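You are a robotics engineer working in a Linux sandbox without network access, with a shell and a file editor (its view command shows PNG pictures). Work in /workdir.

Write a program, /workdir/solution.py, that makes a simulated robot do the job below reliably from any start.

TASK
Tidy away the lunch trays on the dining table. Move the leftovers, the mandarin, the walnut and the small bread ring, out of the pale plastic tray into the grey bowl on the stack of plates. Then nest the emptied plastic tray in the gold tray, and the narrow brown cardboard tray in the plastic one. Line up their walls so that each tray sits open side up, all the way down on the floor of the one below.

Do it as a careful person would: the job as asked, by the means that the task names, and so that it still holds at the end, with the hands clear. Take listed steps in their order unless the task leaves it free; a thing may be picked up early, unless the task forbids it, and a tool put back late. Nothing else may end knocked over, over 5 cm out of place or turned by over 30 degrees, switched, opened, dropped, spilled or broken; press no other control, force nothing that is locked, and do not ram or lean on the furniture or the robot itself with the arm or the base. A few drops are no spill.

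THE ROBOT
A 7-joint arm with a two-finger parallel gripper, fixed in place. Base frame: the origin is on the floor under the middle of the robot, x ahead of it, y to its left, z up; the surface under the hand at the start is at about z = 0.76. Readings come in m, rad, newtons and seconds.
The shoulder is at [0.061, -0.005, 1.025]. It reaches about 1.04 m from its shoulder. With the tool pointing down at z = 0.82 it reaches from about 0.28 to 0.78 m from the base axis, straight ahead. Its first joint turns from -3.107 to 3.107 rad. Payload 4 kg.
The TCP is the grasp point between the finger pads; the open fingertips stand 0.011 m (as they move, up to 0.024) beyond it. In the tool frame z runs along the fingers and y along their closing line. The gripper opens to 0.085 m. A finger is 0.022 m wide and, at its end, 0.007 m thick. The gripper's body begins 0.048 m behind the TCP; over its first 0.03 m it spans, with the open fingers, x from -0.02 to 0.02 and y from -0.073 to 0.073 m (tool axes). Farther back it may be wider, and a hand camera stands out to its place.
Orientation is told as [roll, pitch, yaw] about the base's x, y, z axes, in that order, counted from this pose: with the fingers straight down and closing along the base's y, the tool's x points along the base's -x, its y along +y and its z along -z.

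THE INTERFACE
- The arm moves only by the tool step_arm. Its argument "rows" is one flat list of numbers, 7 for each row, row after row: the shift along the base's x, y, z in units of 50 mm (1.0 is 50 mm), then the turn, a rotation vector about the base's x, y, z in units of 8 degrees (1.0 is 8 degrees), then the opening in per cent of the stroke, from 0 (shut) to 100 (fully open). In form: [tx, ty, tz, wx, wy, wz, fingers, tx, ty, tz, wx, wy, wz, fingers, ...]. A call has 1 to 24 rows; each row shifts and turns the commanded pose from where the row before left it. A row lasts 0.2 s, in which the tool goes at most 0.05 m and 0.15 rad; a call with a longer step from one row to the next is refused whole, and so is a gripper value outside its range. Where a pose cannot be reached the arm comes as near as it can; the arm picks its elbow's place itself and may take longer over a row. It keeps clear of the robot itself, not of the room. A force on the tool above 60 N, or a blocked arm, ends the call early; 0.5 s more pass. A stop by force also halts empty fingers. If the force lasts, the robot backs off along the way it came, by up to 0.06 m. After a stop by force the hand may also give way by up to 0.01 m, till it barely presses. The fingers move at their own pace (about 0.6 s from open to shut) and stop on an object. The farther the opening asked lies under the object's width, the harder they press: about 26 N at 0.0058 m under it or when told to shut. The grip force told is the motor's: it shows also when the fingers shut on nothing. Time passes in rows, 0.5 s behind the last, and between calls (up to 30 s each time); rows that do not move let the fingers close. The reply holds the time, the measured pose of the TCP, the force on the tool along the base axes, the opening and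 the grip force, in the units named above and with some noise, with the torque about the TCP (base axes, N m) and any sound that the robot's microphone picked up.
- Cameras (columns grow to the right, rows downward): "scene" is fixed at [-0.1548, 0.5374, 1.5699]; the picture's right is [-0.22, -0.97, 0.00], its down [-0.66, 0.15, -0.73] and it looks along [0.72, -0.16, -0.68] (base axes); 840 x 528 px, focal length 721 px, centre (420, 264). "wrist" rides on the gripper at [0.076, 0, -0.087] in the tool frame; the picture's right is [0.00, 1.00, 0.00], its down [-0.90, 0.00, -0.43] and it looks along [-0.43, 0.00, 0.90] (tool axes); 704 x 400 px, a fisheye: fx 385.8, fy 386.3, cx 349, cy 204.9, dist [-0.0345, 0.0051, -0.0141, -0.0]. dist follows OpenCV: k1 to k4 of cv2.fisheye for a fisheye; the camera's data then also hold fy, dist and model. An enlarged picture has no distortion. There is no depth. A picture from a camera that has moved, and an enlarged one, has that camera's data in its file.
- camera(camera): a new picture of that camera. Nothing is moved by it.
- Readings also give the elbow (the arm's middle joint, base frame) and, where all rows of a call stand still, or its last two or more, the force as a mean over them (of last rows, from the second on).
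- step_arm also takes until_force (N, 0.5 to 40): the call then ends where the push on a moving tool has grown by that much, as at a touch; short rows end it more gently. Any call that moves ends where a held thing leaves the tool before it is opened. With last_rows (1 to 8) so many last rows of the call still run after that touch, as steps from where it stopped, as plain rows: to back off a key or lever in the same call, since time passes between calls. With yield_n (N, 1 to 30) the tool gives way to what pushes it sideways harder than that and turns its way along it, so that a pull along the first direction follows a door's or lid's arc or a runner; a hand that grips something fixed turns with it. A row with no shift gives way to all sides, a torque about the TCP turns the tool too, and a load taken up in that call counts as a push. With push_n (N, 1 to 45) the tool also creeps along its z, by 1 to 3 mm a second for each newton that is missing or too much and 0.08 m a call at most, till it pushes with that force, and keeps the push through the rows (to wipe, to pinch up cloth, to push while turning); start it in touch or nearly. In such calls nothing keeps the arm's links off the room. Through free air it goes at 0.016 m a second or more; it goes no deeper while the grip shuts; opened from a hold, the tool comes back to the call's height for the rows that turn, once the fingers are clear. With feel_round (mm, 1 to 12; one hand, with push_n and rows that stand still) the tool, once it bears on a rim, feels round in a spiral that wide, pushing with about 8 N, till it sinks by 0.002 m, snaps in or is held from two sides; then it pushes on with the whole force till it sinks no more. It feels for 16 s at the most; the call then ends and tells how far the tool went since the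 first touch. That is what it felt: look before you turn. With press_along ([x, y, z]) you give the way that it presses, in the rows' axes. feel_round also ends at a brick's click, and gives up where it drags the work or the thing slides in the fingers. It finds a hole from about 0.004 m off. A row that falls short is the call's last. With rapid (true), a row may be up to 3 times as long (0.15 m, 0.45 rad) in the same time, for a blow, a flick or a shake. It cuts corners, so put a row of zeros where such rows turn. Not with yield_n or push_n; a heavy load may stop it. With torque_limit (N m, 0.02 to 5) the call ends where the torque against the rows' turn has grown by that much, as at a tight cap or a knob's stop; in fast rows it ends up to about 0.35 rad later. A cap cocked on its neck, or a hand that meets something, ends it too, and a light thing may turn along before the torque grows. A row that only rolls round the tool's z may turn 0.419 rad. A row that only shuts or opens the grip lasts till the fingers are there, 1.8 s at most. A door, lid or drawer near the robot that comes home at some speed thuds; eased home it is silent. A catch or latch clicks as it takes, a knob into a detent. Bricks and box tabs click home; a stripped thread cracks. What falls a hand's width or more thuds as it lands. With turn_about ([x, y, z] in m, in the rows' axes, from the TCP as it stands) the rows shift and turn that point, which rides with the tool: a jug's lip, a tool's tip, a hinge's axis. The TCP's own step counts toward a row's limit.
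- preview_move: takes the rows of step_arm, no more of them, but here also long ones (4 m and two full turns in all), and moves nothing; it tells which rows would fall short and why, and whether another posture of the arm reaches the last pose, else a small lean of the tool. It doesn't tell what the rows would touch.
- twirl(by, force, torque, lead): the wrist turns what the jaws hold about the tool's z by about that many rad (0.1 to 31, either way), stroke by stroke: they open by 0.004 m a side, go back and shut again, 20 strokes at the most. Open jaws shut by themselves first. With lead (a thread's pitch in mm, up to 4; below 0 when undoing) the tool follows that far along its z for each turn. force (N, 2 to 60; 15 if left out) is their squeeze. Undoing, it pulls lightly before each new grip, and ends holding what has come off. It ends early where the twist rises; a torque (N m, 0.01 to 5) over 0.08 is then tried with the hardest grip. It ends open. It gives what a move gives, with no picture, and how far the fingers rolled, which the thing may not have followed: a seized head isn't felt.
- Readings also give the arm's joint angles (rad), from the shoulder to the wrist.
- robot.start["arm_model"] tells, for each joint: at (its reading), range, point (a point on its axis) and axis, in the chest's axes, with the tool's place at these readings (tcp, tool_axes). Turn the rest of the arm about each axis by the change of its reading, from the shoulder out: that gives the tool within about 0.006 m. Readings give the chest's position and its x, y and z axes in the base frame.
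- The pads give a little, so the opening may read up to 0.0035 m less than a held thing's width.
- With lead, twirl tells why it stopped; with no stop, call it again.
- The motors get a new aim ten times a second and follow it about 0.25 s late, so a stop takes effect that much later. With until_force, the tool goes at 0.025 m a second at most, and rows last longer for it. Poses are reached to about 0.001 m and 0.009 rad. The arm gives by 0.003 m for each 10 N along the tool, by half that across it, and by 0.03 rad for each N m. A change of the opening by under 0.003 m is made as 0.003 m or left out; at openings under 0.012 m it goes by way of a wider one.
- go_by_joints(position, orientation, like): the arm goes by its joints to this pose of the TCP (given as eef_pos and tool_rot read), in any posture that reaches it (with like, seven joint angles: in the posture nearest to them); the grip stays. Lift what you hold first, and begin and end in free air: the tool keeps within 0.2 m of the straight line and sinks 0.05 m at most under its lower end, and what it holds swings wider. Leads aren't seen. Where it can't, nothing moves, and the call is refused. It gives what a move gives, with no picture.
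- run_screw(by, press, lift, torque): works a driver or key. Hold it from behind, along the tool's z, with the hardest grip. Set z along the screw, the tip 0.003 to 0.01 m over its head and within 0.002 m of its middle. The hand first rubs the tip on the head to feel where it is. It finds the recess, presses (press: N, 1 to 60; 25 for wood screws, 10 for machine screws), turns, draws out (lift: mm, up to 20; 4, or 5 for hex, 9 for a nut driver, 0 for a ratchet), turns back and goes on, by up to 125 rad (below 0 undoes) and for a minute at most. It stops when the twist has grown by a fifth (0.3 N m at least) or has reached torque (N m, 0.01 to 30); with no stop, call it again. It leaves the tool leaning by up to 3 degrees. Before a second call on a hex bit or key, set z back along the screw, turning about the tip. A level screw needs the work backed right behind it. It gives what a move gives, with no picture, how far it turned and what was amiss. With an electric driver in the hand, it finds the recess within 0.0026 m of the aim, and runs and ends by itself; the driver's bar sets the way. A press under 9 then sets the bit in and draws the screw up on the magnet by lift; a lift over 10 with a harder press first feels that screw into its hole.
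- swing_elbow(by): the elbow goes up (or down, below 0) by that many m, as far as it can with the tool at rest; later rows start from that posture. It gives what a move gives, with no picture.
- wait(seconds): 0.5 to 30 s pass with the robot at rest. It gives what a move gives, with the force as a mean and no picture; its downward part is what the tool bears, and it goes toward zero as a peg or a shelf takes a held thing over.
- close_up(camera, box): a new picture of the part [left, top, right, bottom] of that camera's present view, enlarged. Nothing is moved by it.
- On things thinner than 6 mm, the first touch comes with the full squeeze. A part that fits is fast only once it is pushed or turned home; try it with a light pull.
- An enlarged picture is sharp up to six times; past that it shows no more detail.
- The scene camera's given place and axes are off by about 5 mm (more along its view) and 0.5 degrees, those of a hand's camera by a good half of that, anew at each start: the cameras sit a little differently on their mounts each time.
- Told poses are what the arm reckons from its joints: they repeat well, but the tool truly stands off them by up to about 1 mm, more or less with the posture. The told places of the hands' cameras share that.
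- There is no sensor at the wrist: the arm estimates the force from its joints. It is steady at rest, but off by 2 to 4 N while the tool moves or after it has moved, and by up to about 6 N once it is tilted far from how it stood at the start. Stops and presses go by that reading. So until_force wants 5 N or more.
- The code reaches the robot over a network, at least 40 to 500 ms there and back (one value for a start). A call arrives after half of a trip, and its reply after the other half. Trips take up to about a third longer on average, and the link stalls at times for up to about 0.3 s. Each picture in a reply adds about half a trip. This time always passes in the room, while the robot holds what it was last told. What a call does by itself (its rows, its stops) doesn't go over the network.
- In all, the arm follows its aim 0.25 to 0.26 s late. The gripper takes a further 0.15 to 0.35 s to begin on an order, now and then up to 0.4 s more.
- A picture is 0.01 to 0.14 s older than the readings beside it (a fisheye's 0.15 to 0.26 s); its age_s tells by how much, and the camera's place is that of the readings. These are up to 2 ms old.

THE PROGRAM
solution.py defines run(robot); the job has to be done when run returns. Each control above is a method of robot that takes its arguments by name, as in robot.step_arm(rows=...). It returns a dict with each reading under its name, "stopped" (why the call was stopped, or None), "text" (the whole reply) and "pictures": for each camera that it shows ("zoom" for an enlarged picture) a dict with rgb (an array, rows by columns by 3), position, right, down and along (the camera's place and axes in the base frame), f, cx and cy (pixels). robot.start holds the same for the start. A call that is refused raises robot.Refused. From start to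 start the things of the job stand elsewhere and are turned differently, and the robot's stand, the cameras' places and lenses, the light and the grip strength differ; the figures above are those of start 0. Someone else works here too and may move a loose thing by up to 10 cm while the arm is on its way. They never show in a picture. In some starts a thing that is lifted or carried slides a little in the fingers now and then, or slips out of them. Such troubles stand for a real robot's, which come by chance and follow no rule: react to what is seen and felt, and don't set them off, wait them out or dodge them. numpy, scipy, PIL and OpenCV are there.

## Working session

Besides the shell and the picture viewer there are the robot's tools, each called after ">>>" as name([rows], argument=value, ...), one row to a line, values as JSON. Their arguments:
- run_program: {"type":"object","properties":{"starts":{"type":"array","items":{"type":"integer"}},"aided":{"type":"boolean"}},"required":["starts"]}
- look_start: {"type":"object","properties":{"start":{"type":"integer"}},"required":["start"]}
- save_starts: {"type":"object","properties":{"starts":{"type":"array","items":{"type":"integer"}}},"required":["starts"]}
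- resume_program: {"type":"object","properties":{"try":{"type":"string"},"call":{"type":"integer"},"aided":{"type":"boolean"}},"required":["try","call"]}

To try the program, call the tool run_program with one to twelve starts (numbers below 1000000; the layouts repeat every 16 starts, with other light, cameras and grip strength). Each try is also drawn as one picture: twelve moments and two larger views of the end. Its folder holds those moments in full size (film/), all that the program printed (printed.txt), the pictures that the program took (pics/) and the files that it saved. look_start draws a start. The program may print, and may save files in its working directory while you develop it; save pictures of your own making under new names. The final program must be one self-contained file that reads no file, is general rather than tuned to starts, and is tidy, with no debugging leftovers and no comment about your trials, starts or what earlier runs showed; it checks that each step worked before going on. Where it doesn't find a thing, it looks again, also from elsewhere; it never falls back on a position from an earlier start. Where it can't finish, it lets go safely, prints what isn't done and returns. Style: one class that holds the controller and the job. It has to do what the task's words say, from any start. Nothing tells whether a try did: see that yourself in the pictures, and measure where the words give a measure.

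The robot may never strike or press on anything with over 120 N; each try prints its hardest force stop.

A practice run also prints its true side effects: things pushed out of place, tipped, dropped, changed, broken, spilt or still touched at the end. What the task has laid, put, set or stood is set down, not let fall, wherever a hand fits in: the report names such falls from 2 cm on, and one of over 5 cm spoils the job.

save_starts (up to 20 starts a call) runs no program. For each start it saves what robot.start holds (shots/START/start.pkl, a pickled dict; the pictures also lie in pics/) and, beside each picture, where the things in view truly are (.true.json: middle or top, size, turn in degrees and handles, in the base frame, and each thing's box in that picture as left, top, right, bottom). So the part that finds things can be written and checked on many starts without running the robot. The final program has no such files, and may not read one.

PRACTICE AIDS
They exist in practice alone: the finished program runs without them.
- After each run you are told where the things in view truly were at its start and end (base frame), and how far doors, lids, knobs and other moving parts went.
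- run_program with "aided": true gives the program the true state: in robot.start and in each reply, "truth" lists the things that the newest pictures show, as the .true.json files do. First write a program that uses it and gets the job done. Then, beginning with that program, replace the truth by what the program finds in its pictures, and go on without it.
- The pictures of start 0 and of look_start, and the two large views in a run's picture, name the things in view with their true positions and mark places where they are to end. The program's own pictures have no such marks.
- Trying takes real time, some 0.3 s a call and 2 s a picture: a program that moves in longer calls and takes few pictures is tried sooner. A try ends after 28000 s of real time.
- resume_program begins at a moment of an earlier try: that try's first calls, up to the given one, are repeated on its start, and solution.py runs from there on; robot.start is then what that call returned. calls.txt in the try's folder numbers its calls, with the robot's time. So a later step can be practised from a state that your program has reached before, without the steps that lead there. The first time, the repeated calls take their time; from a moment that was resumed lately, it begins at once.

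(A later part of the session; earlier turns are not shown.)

```bash
cd /workdir; cat src/main.py | sed -n 1,520p
```

```text
"""Tidy the lunch trays: the leftovers into the bowl, then the three trays into one another.

Poses are 4 x 4 matrices in the base frame. The pose of a tray or of the bowl lies in the middle of
its rim, that of a leftover in its centre; x runs along the length and z up.
"""
from collections import namedtuple
from contextlib import suppress
from itertools import product
from types import SimpleNamespace

import cv2
import numpy as np
from scipy import ndimage
from scipy.optimize import least_squares
from scipy.spatial.transform import Rotation

# support: the share of its edges that a picture has to bear out.
Tray = namedtuple("Tray", "name length width height support")
# squeeze: how far under its width the jaws close. symmetry: how many equal grips there are in a full turn.
Leftover = namedtuple("Leftover", "name length width height squeeze symmetry")
Dish = namedtuple("Dish", "name radius rim_z")

TABLE_Z = 0.76
WALL = 0.004                # thickness of the trays' walls and floors
CORNER = 0.010              # radius of their corners
GOLD = Tray("gold tray", 0.220, 0.150, 0.020, 0.4)
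PLASTIC = Tray("plastic tray", 0.200, 0.125, 0.025, 0.35)
CARDBOARD = Tray("cardboard tray", 0.190, 0.080, 0.022, 0.55)
TRAYS = (GOLD, PLASTIC, CARDBOARD)
BELOW = {PLASTIC: GOLD, CARDBOARD: PLASTIC}

MANDARIN = Leftover("mandarin", 0.056, 0.056, 0.044, 0.0045, 36)
WALNUT = Leftover("walnut", 0.038, 0.031, 0.027, 0.0055, 2)
RING = Leftover("bread ring", 0.045, 0.045, 0.011, 0.0029, 6)
LEFTOVERS = (MANDARIN, WALNUT, RING)

BOWL = Dish("bowl", 0.078, TABLE_Z + 0.078)
MAT_RADIUS = 0.199
# Cuts through the place setting, as (distance from the bowl's axis, height above the table).
BOWL_CUT = np.array([(0, 0.018), (0.036, 0.018), (0.047, 0.023), (0.057, 0.033), (0.068, 0.050), (0.078, 0.078)])
PLATES_CUT = np.array([(0.045, 0.014), (0.080, 0.017), (0.105, 0.029), (0.106, 0.014), (0.140, 0.025),
                       (0.141, 0.004), (MAT_RADIUS, 0.004), (MAT_RADIUS + 0.001, 0)])

STROKE = 0.085
DOWN = np.diag([1.0, -1.0, -1.0])           # tool axes with the fingers down and the camera towards +x
TOLD_ZERO = np.diag([-1.0, 1.0, -1.0])      # tool axes where the robot tells roll, pitch and yaw as zero
MAX_TWIST = 2.7                             # of the wrist, from the camera facing away from the robot
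TOUCH = 7.5                                 # the force that ends a careful move
CARRY_Z = TABLE_Z + 0.045                   # underside of a carried thing: low, so that a slip does little harm
CLEAR_Z = TABLE_Z + 0.16                    # the empty hand crosses the table above this
SWEEP_Z = TABLE_Z + 0.31                    # the empty hand is above even the tall ornaments
PINCH_FROM_END = 0.066                      # a tray pinched here has its end right under the hand camera
SPOT_SCORE = 0.35                           # the least score of a template that counts as a sighting
ATTEMPTS = 6


# ---------------------------------------------------------------------------------------- geometry

def wrap(angle):
    return (angle + np.pi) % (2 * np.pi) - np.pi


def turn(x=0.0, y=0.0, z=0.0):
    return Rotation.from_rotvec([x, y, z]).as_matrix()


def rotvec(rotation):
    return Rotation.from_matrix(rotation).as_rotvec()


def frame(position=(0, 0, 0), rotation=np.eye(3)):
    pose = np.eye(4)
    pose[:3, :3], pose[:3, 3] = rotation, position
    return pose


def nudge(six):
    return frame(six[:3], turn(*six[3:]))


def raised(pose, height):
    return frame((0, 0, height)) @ pose


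def carried(pose, points):
    return np.asarray(points) @ pose[:3, :3].T + pose[:3, 3]


def heading(pose):
    """The direction of the x axis about the vertical, for an upright or a downward frame."""
    up = np.sign(pose[2, 2])
    return np.arctan2(pose[1, 0] - up * pose[0, 1], pose[0, 0] + up * pose[1, 1])


def levelled(pose, height):
    return frame((*pose[:2, 3], height), turn(z=heading(pose)))


def distance(first, second):
    """The distance between two poses as seen from above."""
    return np.linalg.norm(first[:2, 3] - second[:2, 3])


def close(first, second, shift, angle):
    return (np.linalg.norm(first[:3, 3] - second[:3, 3]) < shift
            and np.linalg.norm(rotvec(first[:3, :3].T @ second[:3, :3])) < angle)


def along_sight(view, pose, height):
    """The pose moved along the view's line of sight to that height."""
    eye = view.pose[:3, 3]
    return frame(eye + (pose[:3, 3] - eye) * (height - eye[2]) / (pose[2, 3] - eye[2]), pose[:3, :3])


def grid(xs, ys, zs):
    return np.array(list(product(xs, ys, zs)))


def outside_outline(tray, x, y):
    """How far points lie outside a tray's outline, in its own frame; negative inside."""
    dx, dy = np.abs(x) - tray.length / 2 + CORNER, np.abs(y) - tray.width / 2 + CORNER
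    return np.hypot(np.maximum(dx, 0), np.maximum(dy, 0)) + np.minimum(np.maximum(dx, dy), 0) - CORNER


def body_points(thing):
    """The corners of a tray, or points all over a leftover, in its own frame."""
    if thing in TRAYS:
        return grid((-0.5, 0.5), (-0.5, 0.5), (-1, 0)) * (thing.length, thing.width, thing.height)
    azimuth, latitude, _ = grid(np.radians(range(0, 360, 20)), np.radians((-90, -65, -45, -25, 0, 45)), (0,)).T
    ball = np.c_[np.cos(azimuth) * np.cos(latitude), np.sin(azimuth) * np.cos(latitude), np.sin(latitude)]
    tube = thing.height / 2 if thing is RING else thing.width / 2
    core = np.c_[np.cos(azimuth), np.sin(azimuth), 0 * azimuth] * (thing.length / 2 - tube, thing.width / 2 - tube, 0)
    return core + ball * (tube, tube, thing.height / 2)


def tip_reach(opening):
    """How far the fingertips stand beyond the TCP: they swing forward as they close."""
    return np.sqrt(0.057 ** 2 - (opening / 2 - 0.006) ** 2) - 0.0327


def hand_points(*openings):
    """Points on the underside of the fingers, the gripper's body and the camera, in the tool frame."""
    parts = [grid((-0.02, 0.02), (0.05, 0.073), (-0.048,)), grid((0.06, 0.1), (0, 0.04), (-0.06,))]
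    for opening in openings:
        for outward, back in ((0, 0), (0.007, 0), (0.013, 0.018), (0.021, 0.036), (0.033, 0.048)):
            parts.append(grid(np.linspace(-0.011, 0.011, 5), (opening / 2 + outward,), (tip_reach(opening) - back,)))
    half = np.concatenate(parts)
    return np.r_[half, half * (1, -1, 1)]


def ground(places, points):
    """The height of the table, or of the highest known thing, at each point."""
    height = np.full(points.shape[:-1], TABLE_Z)
    for thing, pose in places.items():
        x, y = np.moveaxis((points[..., :2] - pose[:2, 3]) @ np.linalg.inv(pose[:2, :2]).T, -1, 0)
        if thing is BOWL:
            out = np.hypot(x, y)
            top = TABLE_Z + np.where(out < BOWL.radius + 0.004, np.interp(out, *BOWL_CUT.T), np.interp(out, *PLATES_CUT.T))
        elif thing in TRAYS:
            out, rim = outside_outline(thing, x, y), pose[2, 3] + pose[2, 0] * x + pose[2, 1] * y
            top = np.select([out > 0, out > -WALL], [0, rim], rim - thing.height + WALL)
        else:
            within = np.maximum(1 - (2 * x / thing.length) ** 2 - (2 * y / thing.width) ** 2, 0)
            top = np.where(within > 0, pose[2, 3] + thing.height / 2 * np.sqrt(within), 0)
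        height = np.maximum(height, top)
    return height


def overlap(places, points, margin):
    """How far the points have to rise to clear everything, with that margin to the sides."""
    angles = np.radians(range(0, 360, 60))
    around = points[:, None] + margin * np.c_[np.cos(angles), np.sin(angles), 0 * angles]
    return (ground(places, around) - around[..., 2]).max()


# ---------------------------------------------------------------------------------------- pictures

def make_view(picture, mount=np.eye(4)):
    """A picture with its colours scaled so that white is 1, its camera, and a mask of what is in sight."""
    rgb = picture["rgb"].astype(np.float32)
    colours = cv2.resize(rgb, None, fx=0.125, fy=0.125, interpolation=cv2.INTER_AREA).reshape(-1, 3) + 1
    cast = np.abs(np.log(colours[:, 0] / colours[:, 2]))
    greys = colours[cast <= max(0.4, cast.min())]
    lightness = greys.sum(1)
    white = np.median(greys[lightness >= np.percentile(lightness, 70)], axis=0)
    axes = Rotation.from_matrix(np.array([picture["right"], picture["down"], picture["along"]]).T).as_matrix()
    return SimpleNamespace(rgb=cv2.GaussianBlur(rgb / white, (0, 0), 0.6), seen=np.ones(rgb.shape[:2], np.float32),
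                           pose=frame(picture["position"], axes) @ mount, dist=picture.get("dist"),
                           focal=np.array([picture["f"], picture.get("fy", picture["f"])]),
                           centre=np.array([picture["cx"], picture["cy"]]) - 0.5)


def project(view, points):
    local = carried(np.linalg.inv(view.pose), points)
    if view.dist is None:
        return local[..., :2] / np.maximum(local[..., 2:], 1e-3) * view.focal + view.centre
    radius = np.maximum(np.hypot(local[..., 0], local[..., 1]), 1e-9)
    angle = np.minimum(np.arctan2(radius, local[..., 2]), 1.3)
    bent = angle * np.polyval([*view.dist[::-1], 1.0], angle ** 2)
    return local[..., :2] * (bent / radius)[..., None] * view.focal + view.centre


def altered(view, **changes):
    return SimpleNamespace(**{**vars(view), **changes})


def hide(view, pose, corners):
    """A copy of the view in which the convex body with these corners counts as unseen."""
    edges = corners[:, None, None] + np.linspace(0, 1, 9)[:, None] * (corners[None, :, None] - corners[:, None, None])
    hull = cv2.convexHull(project(view, carried(pose, edges.reshape(-1, 3))).astype(np.int32))
    return altered(view, seen=cv2.fillConvexPoly(view.seen.copy(), hull, 0.0))


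def hide_fingers(view, tool, opening):
    pad, tip = opening / 2, tip_reach(opening)
    finger = grid((-0.014, 0.014), (pad - 0.003, pad + 0.015), (tip + 0.002, tip - 0.06))
    links = np.r_[grid((-0.018, 0.018), (pad, pad + 0.032), (tip - 0.046,)), grid((-0.018, 0.018), (0, 0.07), (-0.07,))]
    for corners, side in product((finger, links), (-1, 1)):
        view = hide(view, tool, corners * (1, side, 1))
    return view


def sample(view, points):
    """The colours at a two-dimensional array of points, and where they are in sight."""
    pixels = project(view, points).astype(np.float32)
    rgb, seen = (cv2.remap(layer, pixels, None, cv2.INTER_LINEAR) for layer in (view.rgb, view.seen))
    return rgb, seen > 0.99


def ramp(value, low, high):
    """-1 at low, 1 at high."""
    return np.clip(2 * (value - low) / (high - low) - 1, -1, 1)


def top_view(view, centre, reach, cell):
    """The picture laid flat on the level plane through centre, as maps of lightness and hue."""
    steps = np.arange(-round(reach / cell), round(reach / cell) + 1) * cell
    points = np.stack([*np.meshgrid(steps, steps), np.zeros((len(steps),) * 2)], -1) + centre
    rgb, seen = sample(view, points)
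    red, green, blue = np.moveaxis(np.log(rgb + 0.06), -1, 0)
    return SimpleNamespace(points=points, cell=cell, seen=seen, light=(red + green + blue) / 3, warm=red - blue,
                           red=red - green, yellow=2 * green - red - blue)


def ridges(top, width):
    """How much lighter each place is than its surroundings."""
    seen = top.seen.astype(np.float32)
    around = [cv2.GaussianBlur(layer, (0, 0), width / top.cell) for layer in (top.light * seen, seen)]
    return top.light - around[0] / np.maximum(around[1], 1e-3)


def match(top, layers, outline, size, angles=(0.0,), allowed=True):
    """The pose at which a template scores best, or None if it scores too little. Each layer is
    (map, weight, band): the map's mean is taken where outline(x, y) lies within the band."""
    steps = np.arange(-round(size / top.cell), round(size / top.cell) + 1) * top.cell
    x, y = np.meshgrid(steps, steps)
    best, pose = SPOT_SCORE, None
    for angle in angles:
        out = outline(x * np.cos(angle) + y * np.sin(angle), y * np.cos(angle) - x * np.sin(angle))
        score = 0
        for values, weight, (low, high) in layers:
            band = ((out >= low) & (out <= high)).astype(np.float32)
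            score = score + cv2.filter2D((values * top.seen).astype(np.float32), -1, weight * band / band.sum(),
                                         borderType=cv2.BORDER_CONSTANT)
        score = np.where(allowed, score, -1.0)
        peak = np.unravel_index(score.argmax(), score.shape)
        if score[peak] > best:
            best, pose = score[peak], frame(top.points[peak], turn(z=angle))
    return pose


# ---------------------------------------------------------------------------------------- the bowl

def spot_mat(view, centre, reach):
    """The rough pose of the bowl, from the dark round mat that its plates stand on, or None."""
    top = top_view(view, (*centre[:2], TABLE_Z + 0.004), reach + MAT_RADIUS, 0.005)
    dark, plain = ramp(top.light, -0.4, -0.8), ramp(np.abs(top.warm), 0.6, 0.4)
    layers = [(np.minimum(dark, plain), 0.6, (-0.04, -0.005)), (np.minimum(-dark, plain), 0.4, (0.005, 0.03))]
    pose = match(top, layers, lambda x, y: np.hypot(x, y) - MAT_RADIUS, MAT_RADIUS + 0.03)
    return None if pose is None else levelled(pose, BOWL.rim_z)


def spot_bowl(view, centre, reach):
    """The pose of the bowl, from the light line of its rim, or None."""
    top = top_view(view, (*centre[:2], BOWL.rim_z), reach + BOWL.radius + 0.01, 0.001)
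    rim = ramp(ndimage.maximum_filter(ridges(top, 0.002), 3), 0.0, 0.2)
    layers = [(rim, 0.5, (-0.001, 0.001)), (rim, -0.5, (-0.012, -0.005))]
    return match(top, layers, lambda x, y: np.hypot(x, y) - BOWL.radius, BOWL.radius + 0.002,
                 allowed=np.linalg.norm(top.points[..., :2] - centre[:2], axis=-1) <= reach)


# ---------------------------------------------------------------------------------------- the leftovers

def leftover_colour(top, item):
    """How well each place has the leftover's colour, from -1 to 1."""
    tests = {MANDARIN: [(top.warm, 0.6, 0.9), (top.red, 0.34, 0.46)],
             WALNUT: [(top.warm, 0.20, 0.45), (top.red, 0.10, 0.20), (top.red, 0.52, 0.40), (top.yellow, 0.28, 0.16)],
             RING: [(top.warm, 0.30, 0.60), (top.red, 0.52, 0.40), (top.yellow, 0.06, 0.18), (top.yellow, 0.60, 0.45)]}
    return np.min([ramp(*test) for test in tests[item]], axis=0)


def spot_leftover(view, item, centre, reach):
    """The pose of a leftover that lies at about the height of centre, or None."""
    radius = (item.length + item.width) / 4
    top = top_view(view, centre, reach + radius + 0.012, 0.002)
    colour = leftover_colour(top, item)
    spill = np.maximum(colour, 0)
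    layers = [(colour, 1.0, (-0.009 if item is RING else -radius, -0.003)), (spill, -1.0, (0.005, 0.012))]
    if item is RING:
        layers.append((spill, -1.0, (-radius, 0.005 - radius)))
    allowed = np.linalg.norm(top.points - centre, axis=-1) <= reach
    for _ in range(10):
        rough = match(top, layers, lambda x, y: np.hypot(x, y) - radius, radius + 0.012, allowed=allowed)
        if rough is None:
            break
        pose = outline_leftover(view, item, rough)
        if pose is not None:
            return pose
        allowed &= np.linalg.norm(top.points - rough[:3, 3], axis=-1) > radius
    return None


def outline_leftover(view, item, pose):
    """The pose from the leftover's outline, with y the way in which it is narrowest; None where no outline
    of its size is seen."""
    radius = (item.length + item.width) / 4
    flattening = np.array([1, 1, item.height / 2 / radius])
    angles = np.radians(range(0, 360, 5))
    waves = np.array([np.ones_like(angles), *(wave(k * angles) for k in (1, 2, 3) for wave in (np.cos, np.sin))]).T
    spokes = waves[:, 1:3]
    stiffness = np.array([0.1, 0.1, 0.1, 1, 1, 2, 2] if item is WALNUT else [0.1, 0.1, 0.1, 6, 6, 9, 9])
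    radii = np.arange(0.6 * radius, radius + 0.012, 0.00025)
    for _ in range(3):
        centre = pose[:3, 3]
        facing = Rotation.align_vectors([(view.pose[:3, 3] - centre) / flattening], [(0, 0, 1)])[0].as_matrix()
        axes = facing.T[:2] * flattening
        rgb, seen = sample(view, centre + radii[:, None] * (spokes @ axes)[:, None])
        fall = -ndimage.gaussian_filter1d(np.log((rgb[..., 0] + 0.06) / (rgb[..., 2] + 0.06)), 3.0, order=1)
        fall *= ndimage.minimum_filter1d(seen, 17)
        found, weights = radii[fall.argmax(1)], np.clip(fall.max(1) / 0.025, 0, 1) ** 2
        shape = least_squares(lambda c: np.r_[weights * (radius + waves @ c - found), stiffness * c], np.zeros(7),
                              loss="soft_l1", f_scale=0.001).x
        pose = along_sight(view, frame(centre + shape[1:3] @ axes), centre[2])
    outline = radius + waves @ shape
    borne_out = (np.abs(outline - found) < 0.0015) & (weights > 0.5)
    if borne_out.mean() < 0.5 or abs(shape[0]) > 0.25 * radius:
        return None
    widths = np.ptp((outline[:, None] * spokes) @ spokes.T, axis=0)
    return pose @ frame(rotation=turn(z=angles[widths.argmin()] - np.pi / 2))


# ---------------------------------------------------------------------------------------- the trays

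def spot_tray(view, tray, centre, reach):
    """The rough pose of a tray whose rim lies at the height of centre, or None."""
    sunk = 0.0 if tray is PLASTIC else tray.height / 2
    size = np.hypot(tray.length, tray.width) / 2 + 0.02
    top = top_view(view, np.subtract(centre, (0, 0, sunk)), reach + size, 0.002 if reach < 0.3 else 0.003)
    pale = np.minimum(ramp(top.warm, 0.40, 0.20), ramp(top.light, -1.1, -0.7))
    if tray is PLASTIC:
        rim = ramp(ridges(top, 0.005), -0.07, 0.07)
        layers = [(rim, 0.45, (-WALL, 0)), (rim, -0.25, (-0.012, -0.007)), (pale, 0.3, (-0.05, 0))]
    else:
        hue = ramp(top.yellow, 0.1, 0.3) if tray is GOLD else ramp(top.yellow, 0.4, 0.2)
        layers = [(np.minimum(ramp(top.warm, 0.3, 0.5), hue), 0.6, (-0.009, -0.001)), (pale, 0.4, (0.007, 0.018))]
    pose = match(top, layers, lambda x, y: outside_outline(tray, x, y), size, np.radians(range(-90, 90, 3)))
    return None if pose is None else raised(pose, sunk)


def rim_edges(view, tray, pose, reach):
    """Points on the edges of a tray that the view shows, their outward normals, and how strongly the
    picture answers at each offset along the normal (1 is a clear edge)."""
    eye = carried(np.linalg.inv(pose), view.pose[:3, 3])
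    half = np.array([tray.length, tray.width]) / 2
    edges = []
    for axis, side in product((0, 1), (-1, 1)):
        normal, along = side * np.eye(3)[axis], np.eye(3)[1 - axis]
        lines = [(0.0003, -0.0003 if eye @ normal < half[axis] else WALL - tray.height, 1)]
        if tray is PLASTIC:
            lines.append((WALL - 0.0003, -0.0003, -1))
        stretch = half[1 - axis] - CORNER - 0.003
        for (inset, height, falling), place in product(lines, np.linspace(-stretch, stretch, round(stretch / 0.0025))):
            edges.append([*(normal * (half[axis] - inset) + along * place + (0, 0, height)), *normal, *along, falling])
    points, normals, alongs, falling = np.split(np.array(edges), (3, 6, 9), axis=1)
    offsets = np.arange(-reach - 0.002, reach + 0.00201, 0.00025)
    across = points[:, None] + offsets[:, None] * normals[:, None]
    rgb, seen = zip(*(sample(view, carried(pose, across + shift * alongs[:, None]))
                      for shift in np.linspace(-0.002, 0.002, 5)))
    red, _, blue = np.moveaxis(np.mean(rgb, 0), -1, 0)
    seen = ndimage.minimum_filter1d(np.all(seen, 0), 13)
    value = np.log(np.maximum(blue, 0.3)) / 0.05 if tray is PLASTIC else (red - blue) / 0.08
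    answer = -7.0 * falling * ndimage.gaussian_filter1d(value, 2.0, order=1) * seen
    shown = seen[:, len(offsets) // 2]
    return points[shown], normals[shown], offsets[8:-8], answer[shown, 8:-8]


def slide_onto_edges(view, tray, pose):
    """The pose shifted and turned a little in its own plane to where most edges answer."""
    points, normals, offsets, answer = rim_edges(view, tray, pose, 0.020)
    answer = ndimage.gaussian_filter1d(np.tanh(np.maximum(answer, 0) / 2), 2.0)
    shifts = np.arange(-0.012, 0.0121, 0.001)
    moves = grid(shifts, shifts, np.radians(np.arange(-5, 5.1, 0.5)))
    levers = np.c_[normals[:, :2], np.cross(points, normals)[:, 2]]
    columns = np.clip(np.round((moves @ levers.T - offsets[0]) / 0.00025).astype(int), 0, len(offsets) - 1)
    x, y, angle = moves[answer[np.arange(len(points)), columns].sum(1).argmax()]
    return pose @ frame((x, y, 0), turn(z=angle))


def sight_edges(view, tray, pose, reach):
    """The strongest answer near each edge point, as a ray in the camera's frame."""
    points, normals, offsets, answer = rim_edges(view, tray, pose, reach)
    peak = answer.argmax(1)
    strength = answer.max(1) * ((peak > 0) & (peak < len(offsets) - 1))
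    rays = carried(np.linalg.inv(view.pose) @ pose, points + offsets[peak, None] * normals)
    return SimpleNamespace(points=points, normals=normals, rays=rays, weight=np.clip(strength - 0.5, 0, 1))


def edge_misses(sights, camera, pose):
    """How far each sighted edge lies from the model's, in the tray's plane."""
    local = np.linalg.inv(pose) @ camera
    rays = sights.rays @ local[:3, :3].T
    hits = local[:3, 3] + rays * ((sights.points[:, 2] - local[2, 3]) / rays[:, 2])[:, None]
    return ((hits - sights.points) * sights.normals).sum(1)


def fit_tray(views, tray, guess, spread, mount_spread=(0,) * 6):
    """Fit a tray's edges to the views. The spreads say how far the six coordinates of the tray and of the
    camera's mount may be off; 0 holds one fixed. The count tells how many edge points the pictures bear
    out; it is 0 unless both the long and the short walls have their share."""
    scale = np.array([*spread, *mount_spread])
    free, state = scale > 0, np.zeros(12)

    def unpack(values):
        state[free] = values * scale[free]
        return guess @ nudge(state[:6]), nudge(state[6:])

    def misses(values):
        pose, mount = unpack(values)
        return np.concatenate([edge_misses(s, view.pose @ mount, pose) for s, view in zip(sights, views)])

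    def residuals(values):
        scaled = misses(values) / (reach / 4)
        return np.r_[weights * np.sign(scaled) * np.sqrt(np.log1p(scaled ** 2)) * 0.5, values]

    values = np.zeros(free.sum())
    for reach in (0.007, 0.004, 0.0025, 0.0015):
        pose, mount = unpack(values)
        sights = [sight_edges(altered(view, pose=view.pose @ mount), tray, pose, reach) for view in views]
        weights = np.concatenate([s.weight for s in sights])
        values = least_squares(residuals, values, max_nfev=30).x
    borne_out = (np.abs(misses(values)) < 0.0013) & (weights > 0.2)
    at_ends = np.concatenate([s.normals[:, 0] != 0 for s in sights])
    support = min(borne_out[walls].sum() / max(walls.sum(), 9) for walls in (at_ends, ~at_ends))
    pose, mount = unpack(values)
    return SimpleNamespace(pose=pose, mount=mount, support=support, count=borne_out.sum() * (support >= tray.support))


def measure_tray(view, tray, guess):
    """The fit of a tray that may lie flat like the level guess, or else be propped on another one's rim."""
    flat = fit_tray([view], tray, slide_onto_edges(view, tray, guess), (0.02, 0.02, 0.001, 0, 0, 0.1))
    best = flat
    for rise, along, across in ((0.018, 0, 0), (0.01, 1, 0), (0.01, -1, 0), (0.01, 0, 1), (0.01, 0, -1)):
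        slant = frame(rotation=turn(x=across * 0.02 / tray.width, y=along * 0.02 / tray.length))
        start = slide_onto_edges(view, tray, along_sight(view, guess, guess[2, 3] + rise) @ slant)
        fit = fit_tray([view], tray, start, (0.02, 0.02, 0.006, 0.08, 0.06, 0.1))
        if fit.count > max(1.15 * flat.count, best.count) and fit.pose[2, 3] > guess[2, 3] + 0.005:
            best = fit
    return best


def fit_held_tray(view, tray, guess):
    """The fit of a pinched tray, which may have slid or swung between the pads."""
    spread = (0.01, 0.002, 0.005, 0.04, 0.1, 0.01)
    best = steady = fit_tray([view], tray, guess, spread)
    for along, drop, swing in product((-0.008, 0, 0.008), (0, 0.006), (-0.12, 0, 0.12)):
        fit = fit_tray([view], tray, guess @ frame((along, 0, -drop), turn(y=swing)), spread)
        if fit.count > max(1.15 * steady.count, best.count):
            best = fit
    return best


class LunchTrays:
    """The arm's controller, what it knows of the table, and the job.

    A step that goes wrong raises RuntimeError and is tried again; a thing that is nowhere to be seen
    raises LookupError.
    """

    def __init__(self, robot):
        self.robot = robot
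        self.state = robot.start
        self.opening = STROKE
        self.mount = np.eye(4)      # correction of the hand camera's told place
        self.places = {}            # the pose of each thing as last seen
        self.held = None            # the thing in the jaws
        self.in_hand = None         # its pose in the tool frame
        model = robot.start["arm_model"]
        shoulder, elbow, wrist = np.array(model["point"])[[1, 3, 5]]
        self.shoulder = np.array(robot.start["chest position"]) + shoulder
        self.upper_arm, self.forearm = np.linalg.norm(elbow - shoulder), np.linalg.norm(wrist - elbow)
        self.hand = np.linalg.norm(np.array(model["tcp"]) - wrist)
        self.near, self.far = (abs(self.upper_arm + self.forearm * np.exp(1j * bend)) for bend in (2.45, 0.35))

    # ------------------------------------------------------------------------------------ reach

    def tool(self):
        return frame(self.state["eef_pos"], Rotation.from_euler("xyz", self.state["tool_rot"]).as_matrix() @ TOLD_ZERO)

    def wrist(self, pose):
        return pose[:3, 3] - self.hand * pose[:3, 2]

    def azimuth(self, point):
        return np.arctan2(point[1] - self.shoulder[1], point[0] - self.shoulder[0])

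    def twist(self, pose):
        return wrap(heading(pose) - self.azimuth(self.wrist(pose)))

    def excess(self, pose):
        """How far the wrist would be beyond its comfortable reach; negative if too near."""
        span = np.linalg.norm(self.wrist(pose) - self.shoulder)
```

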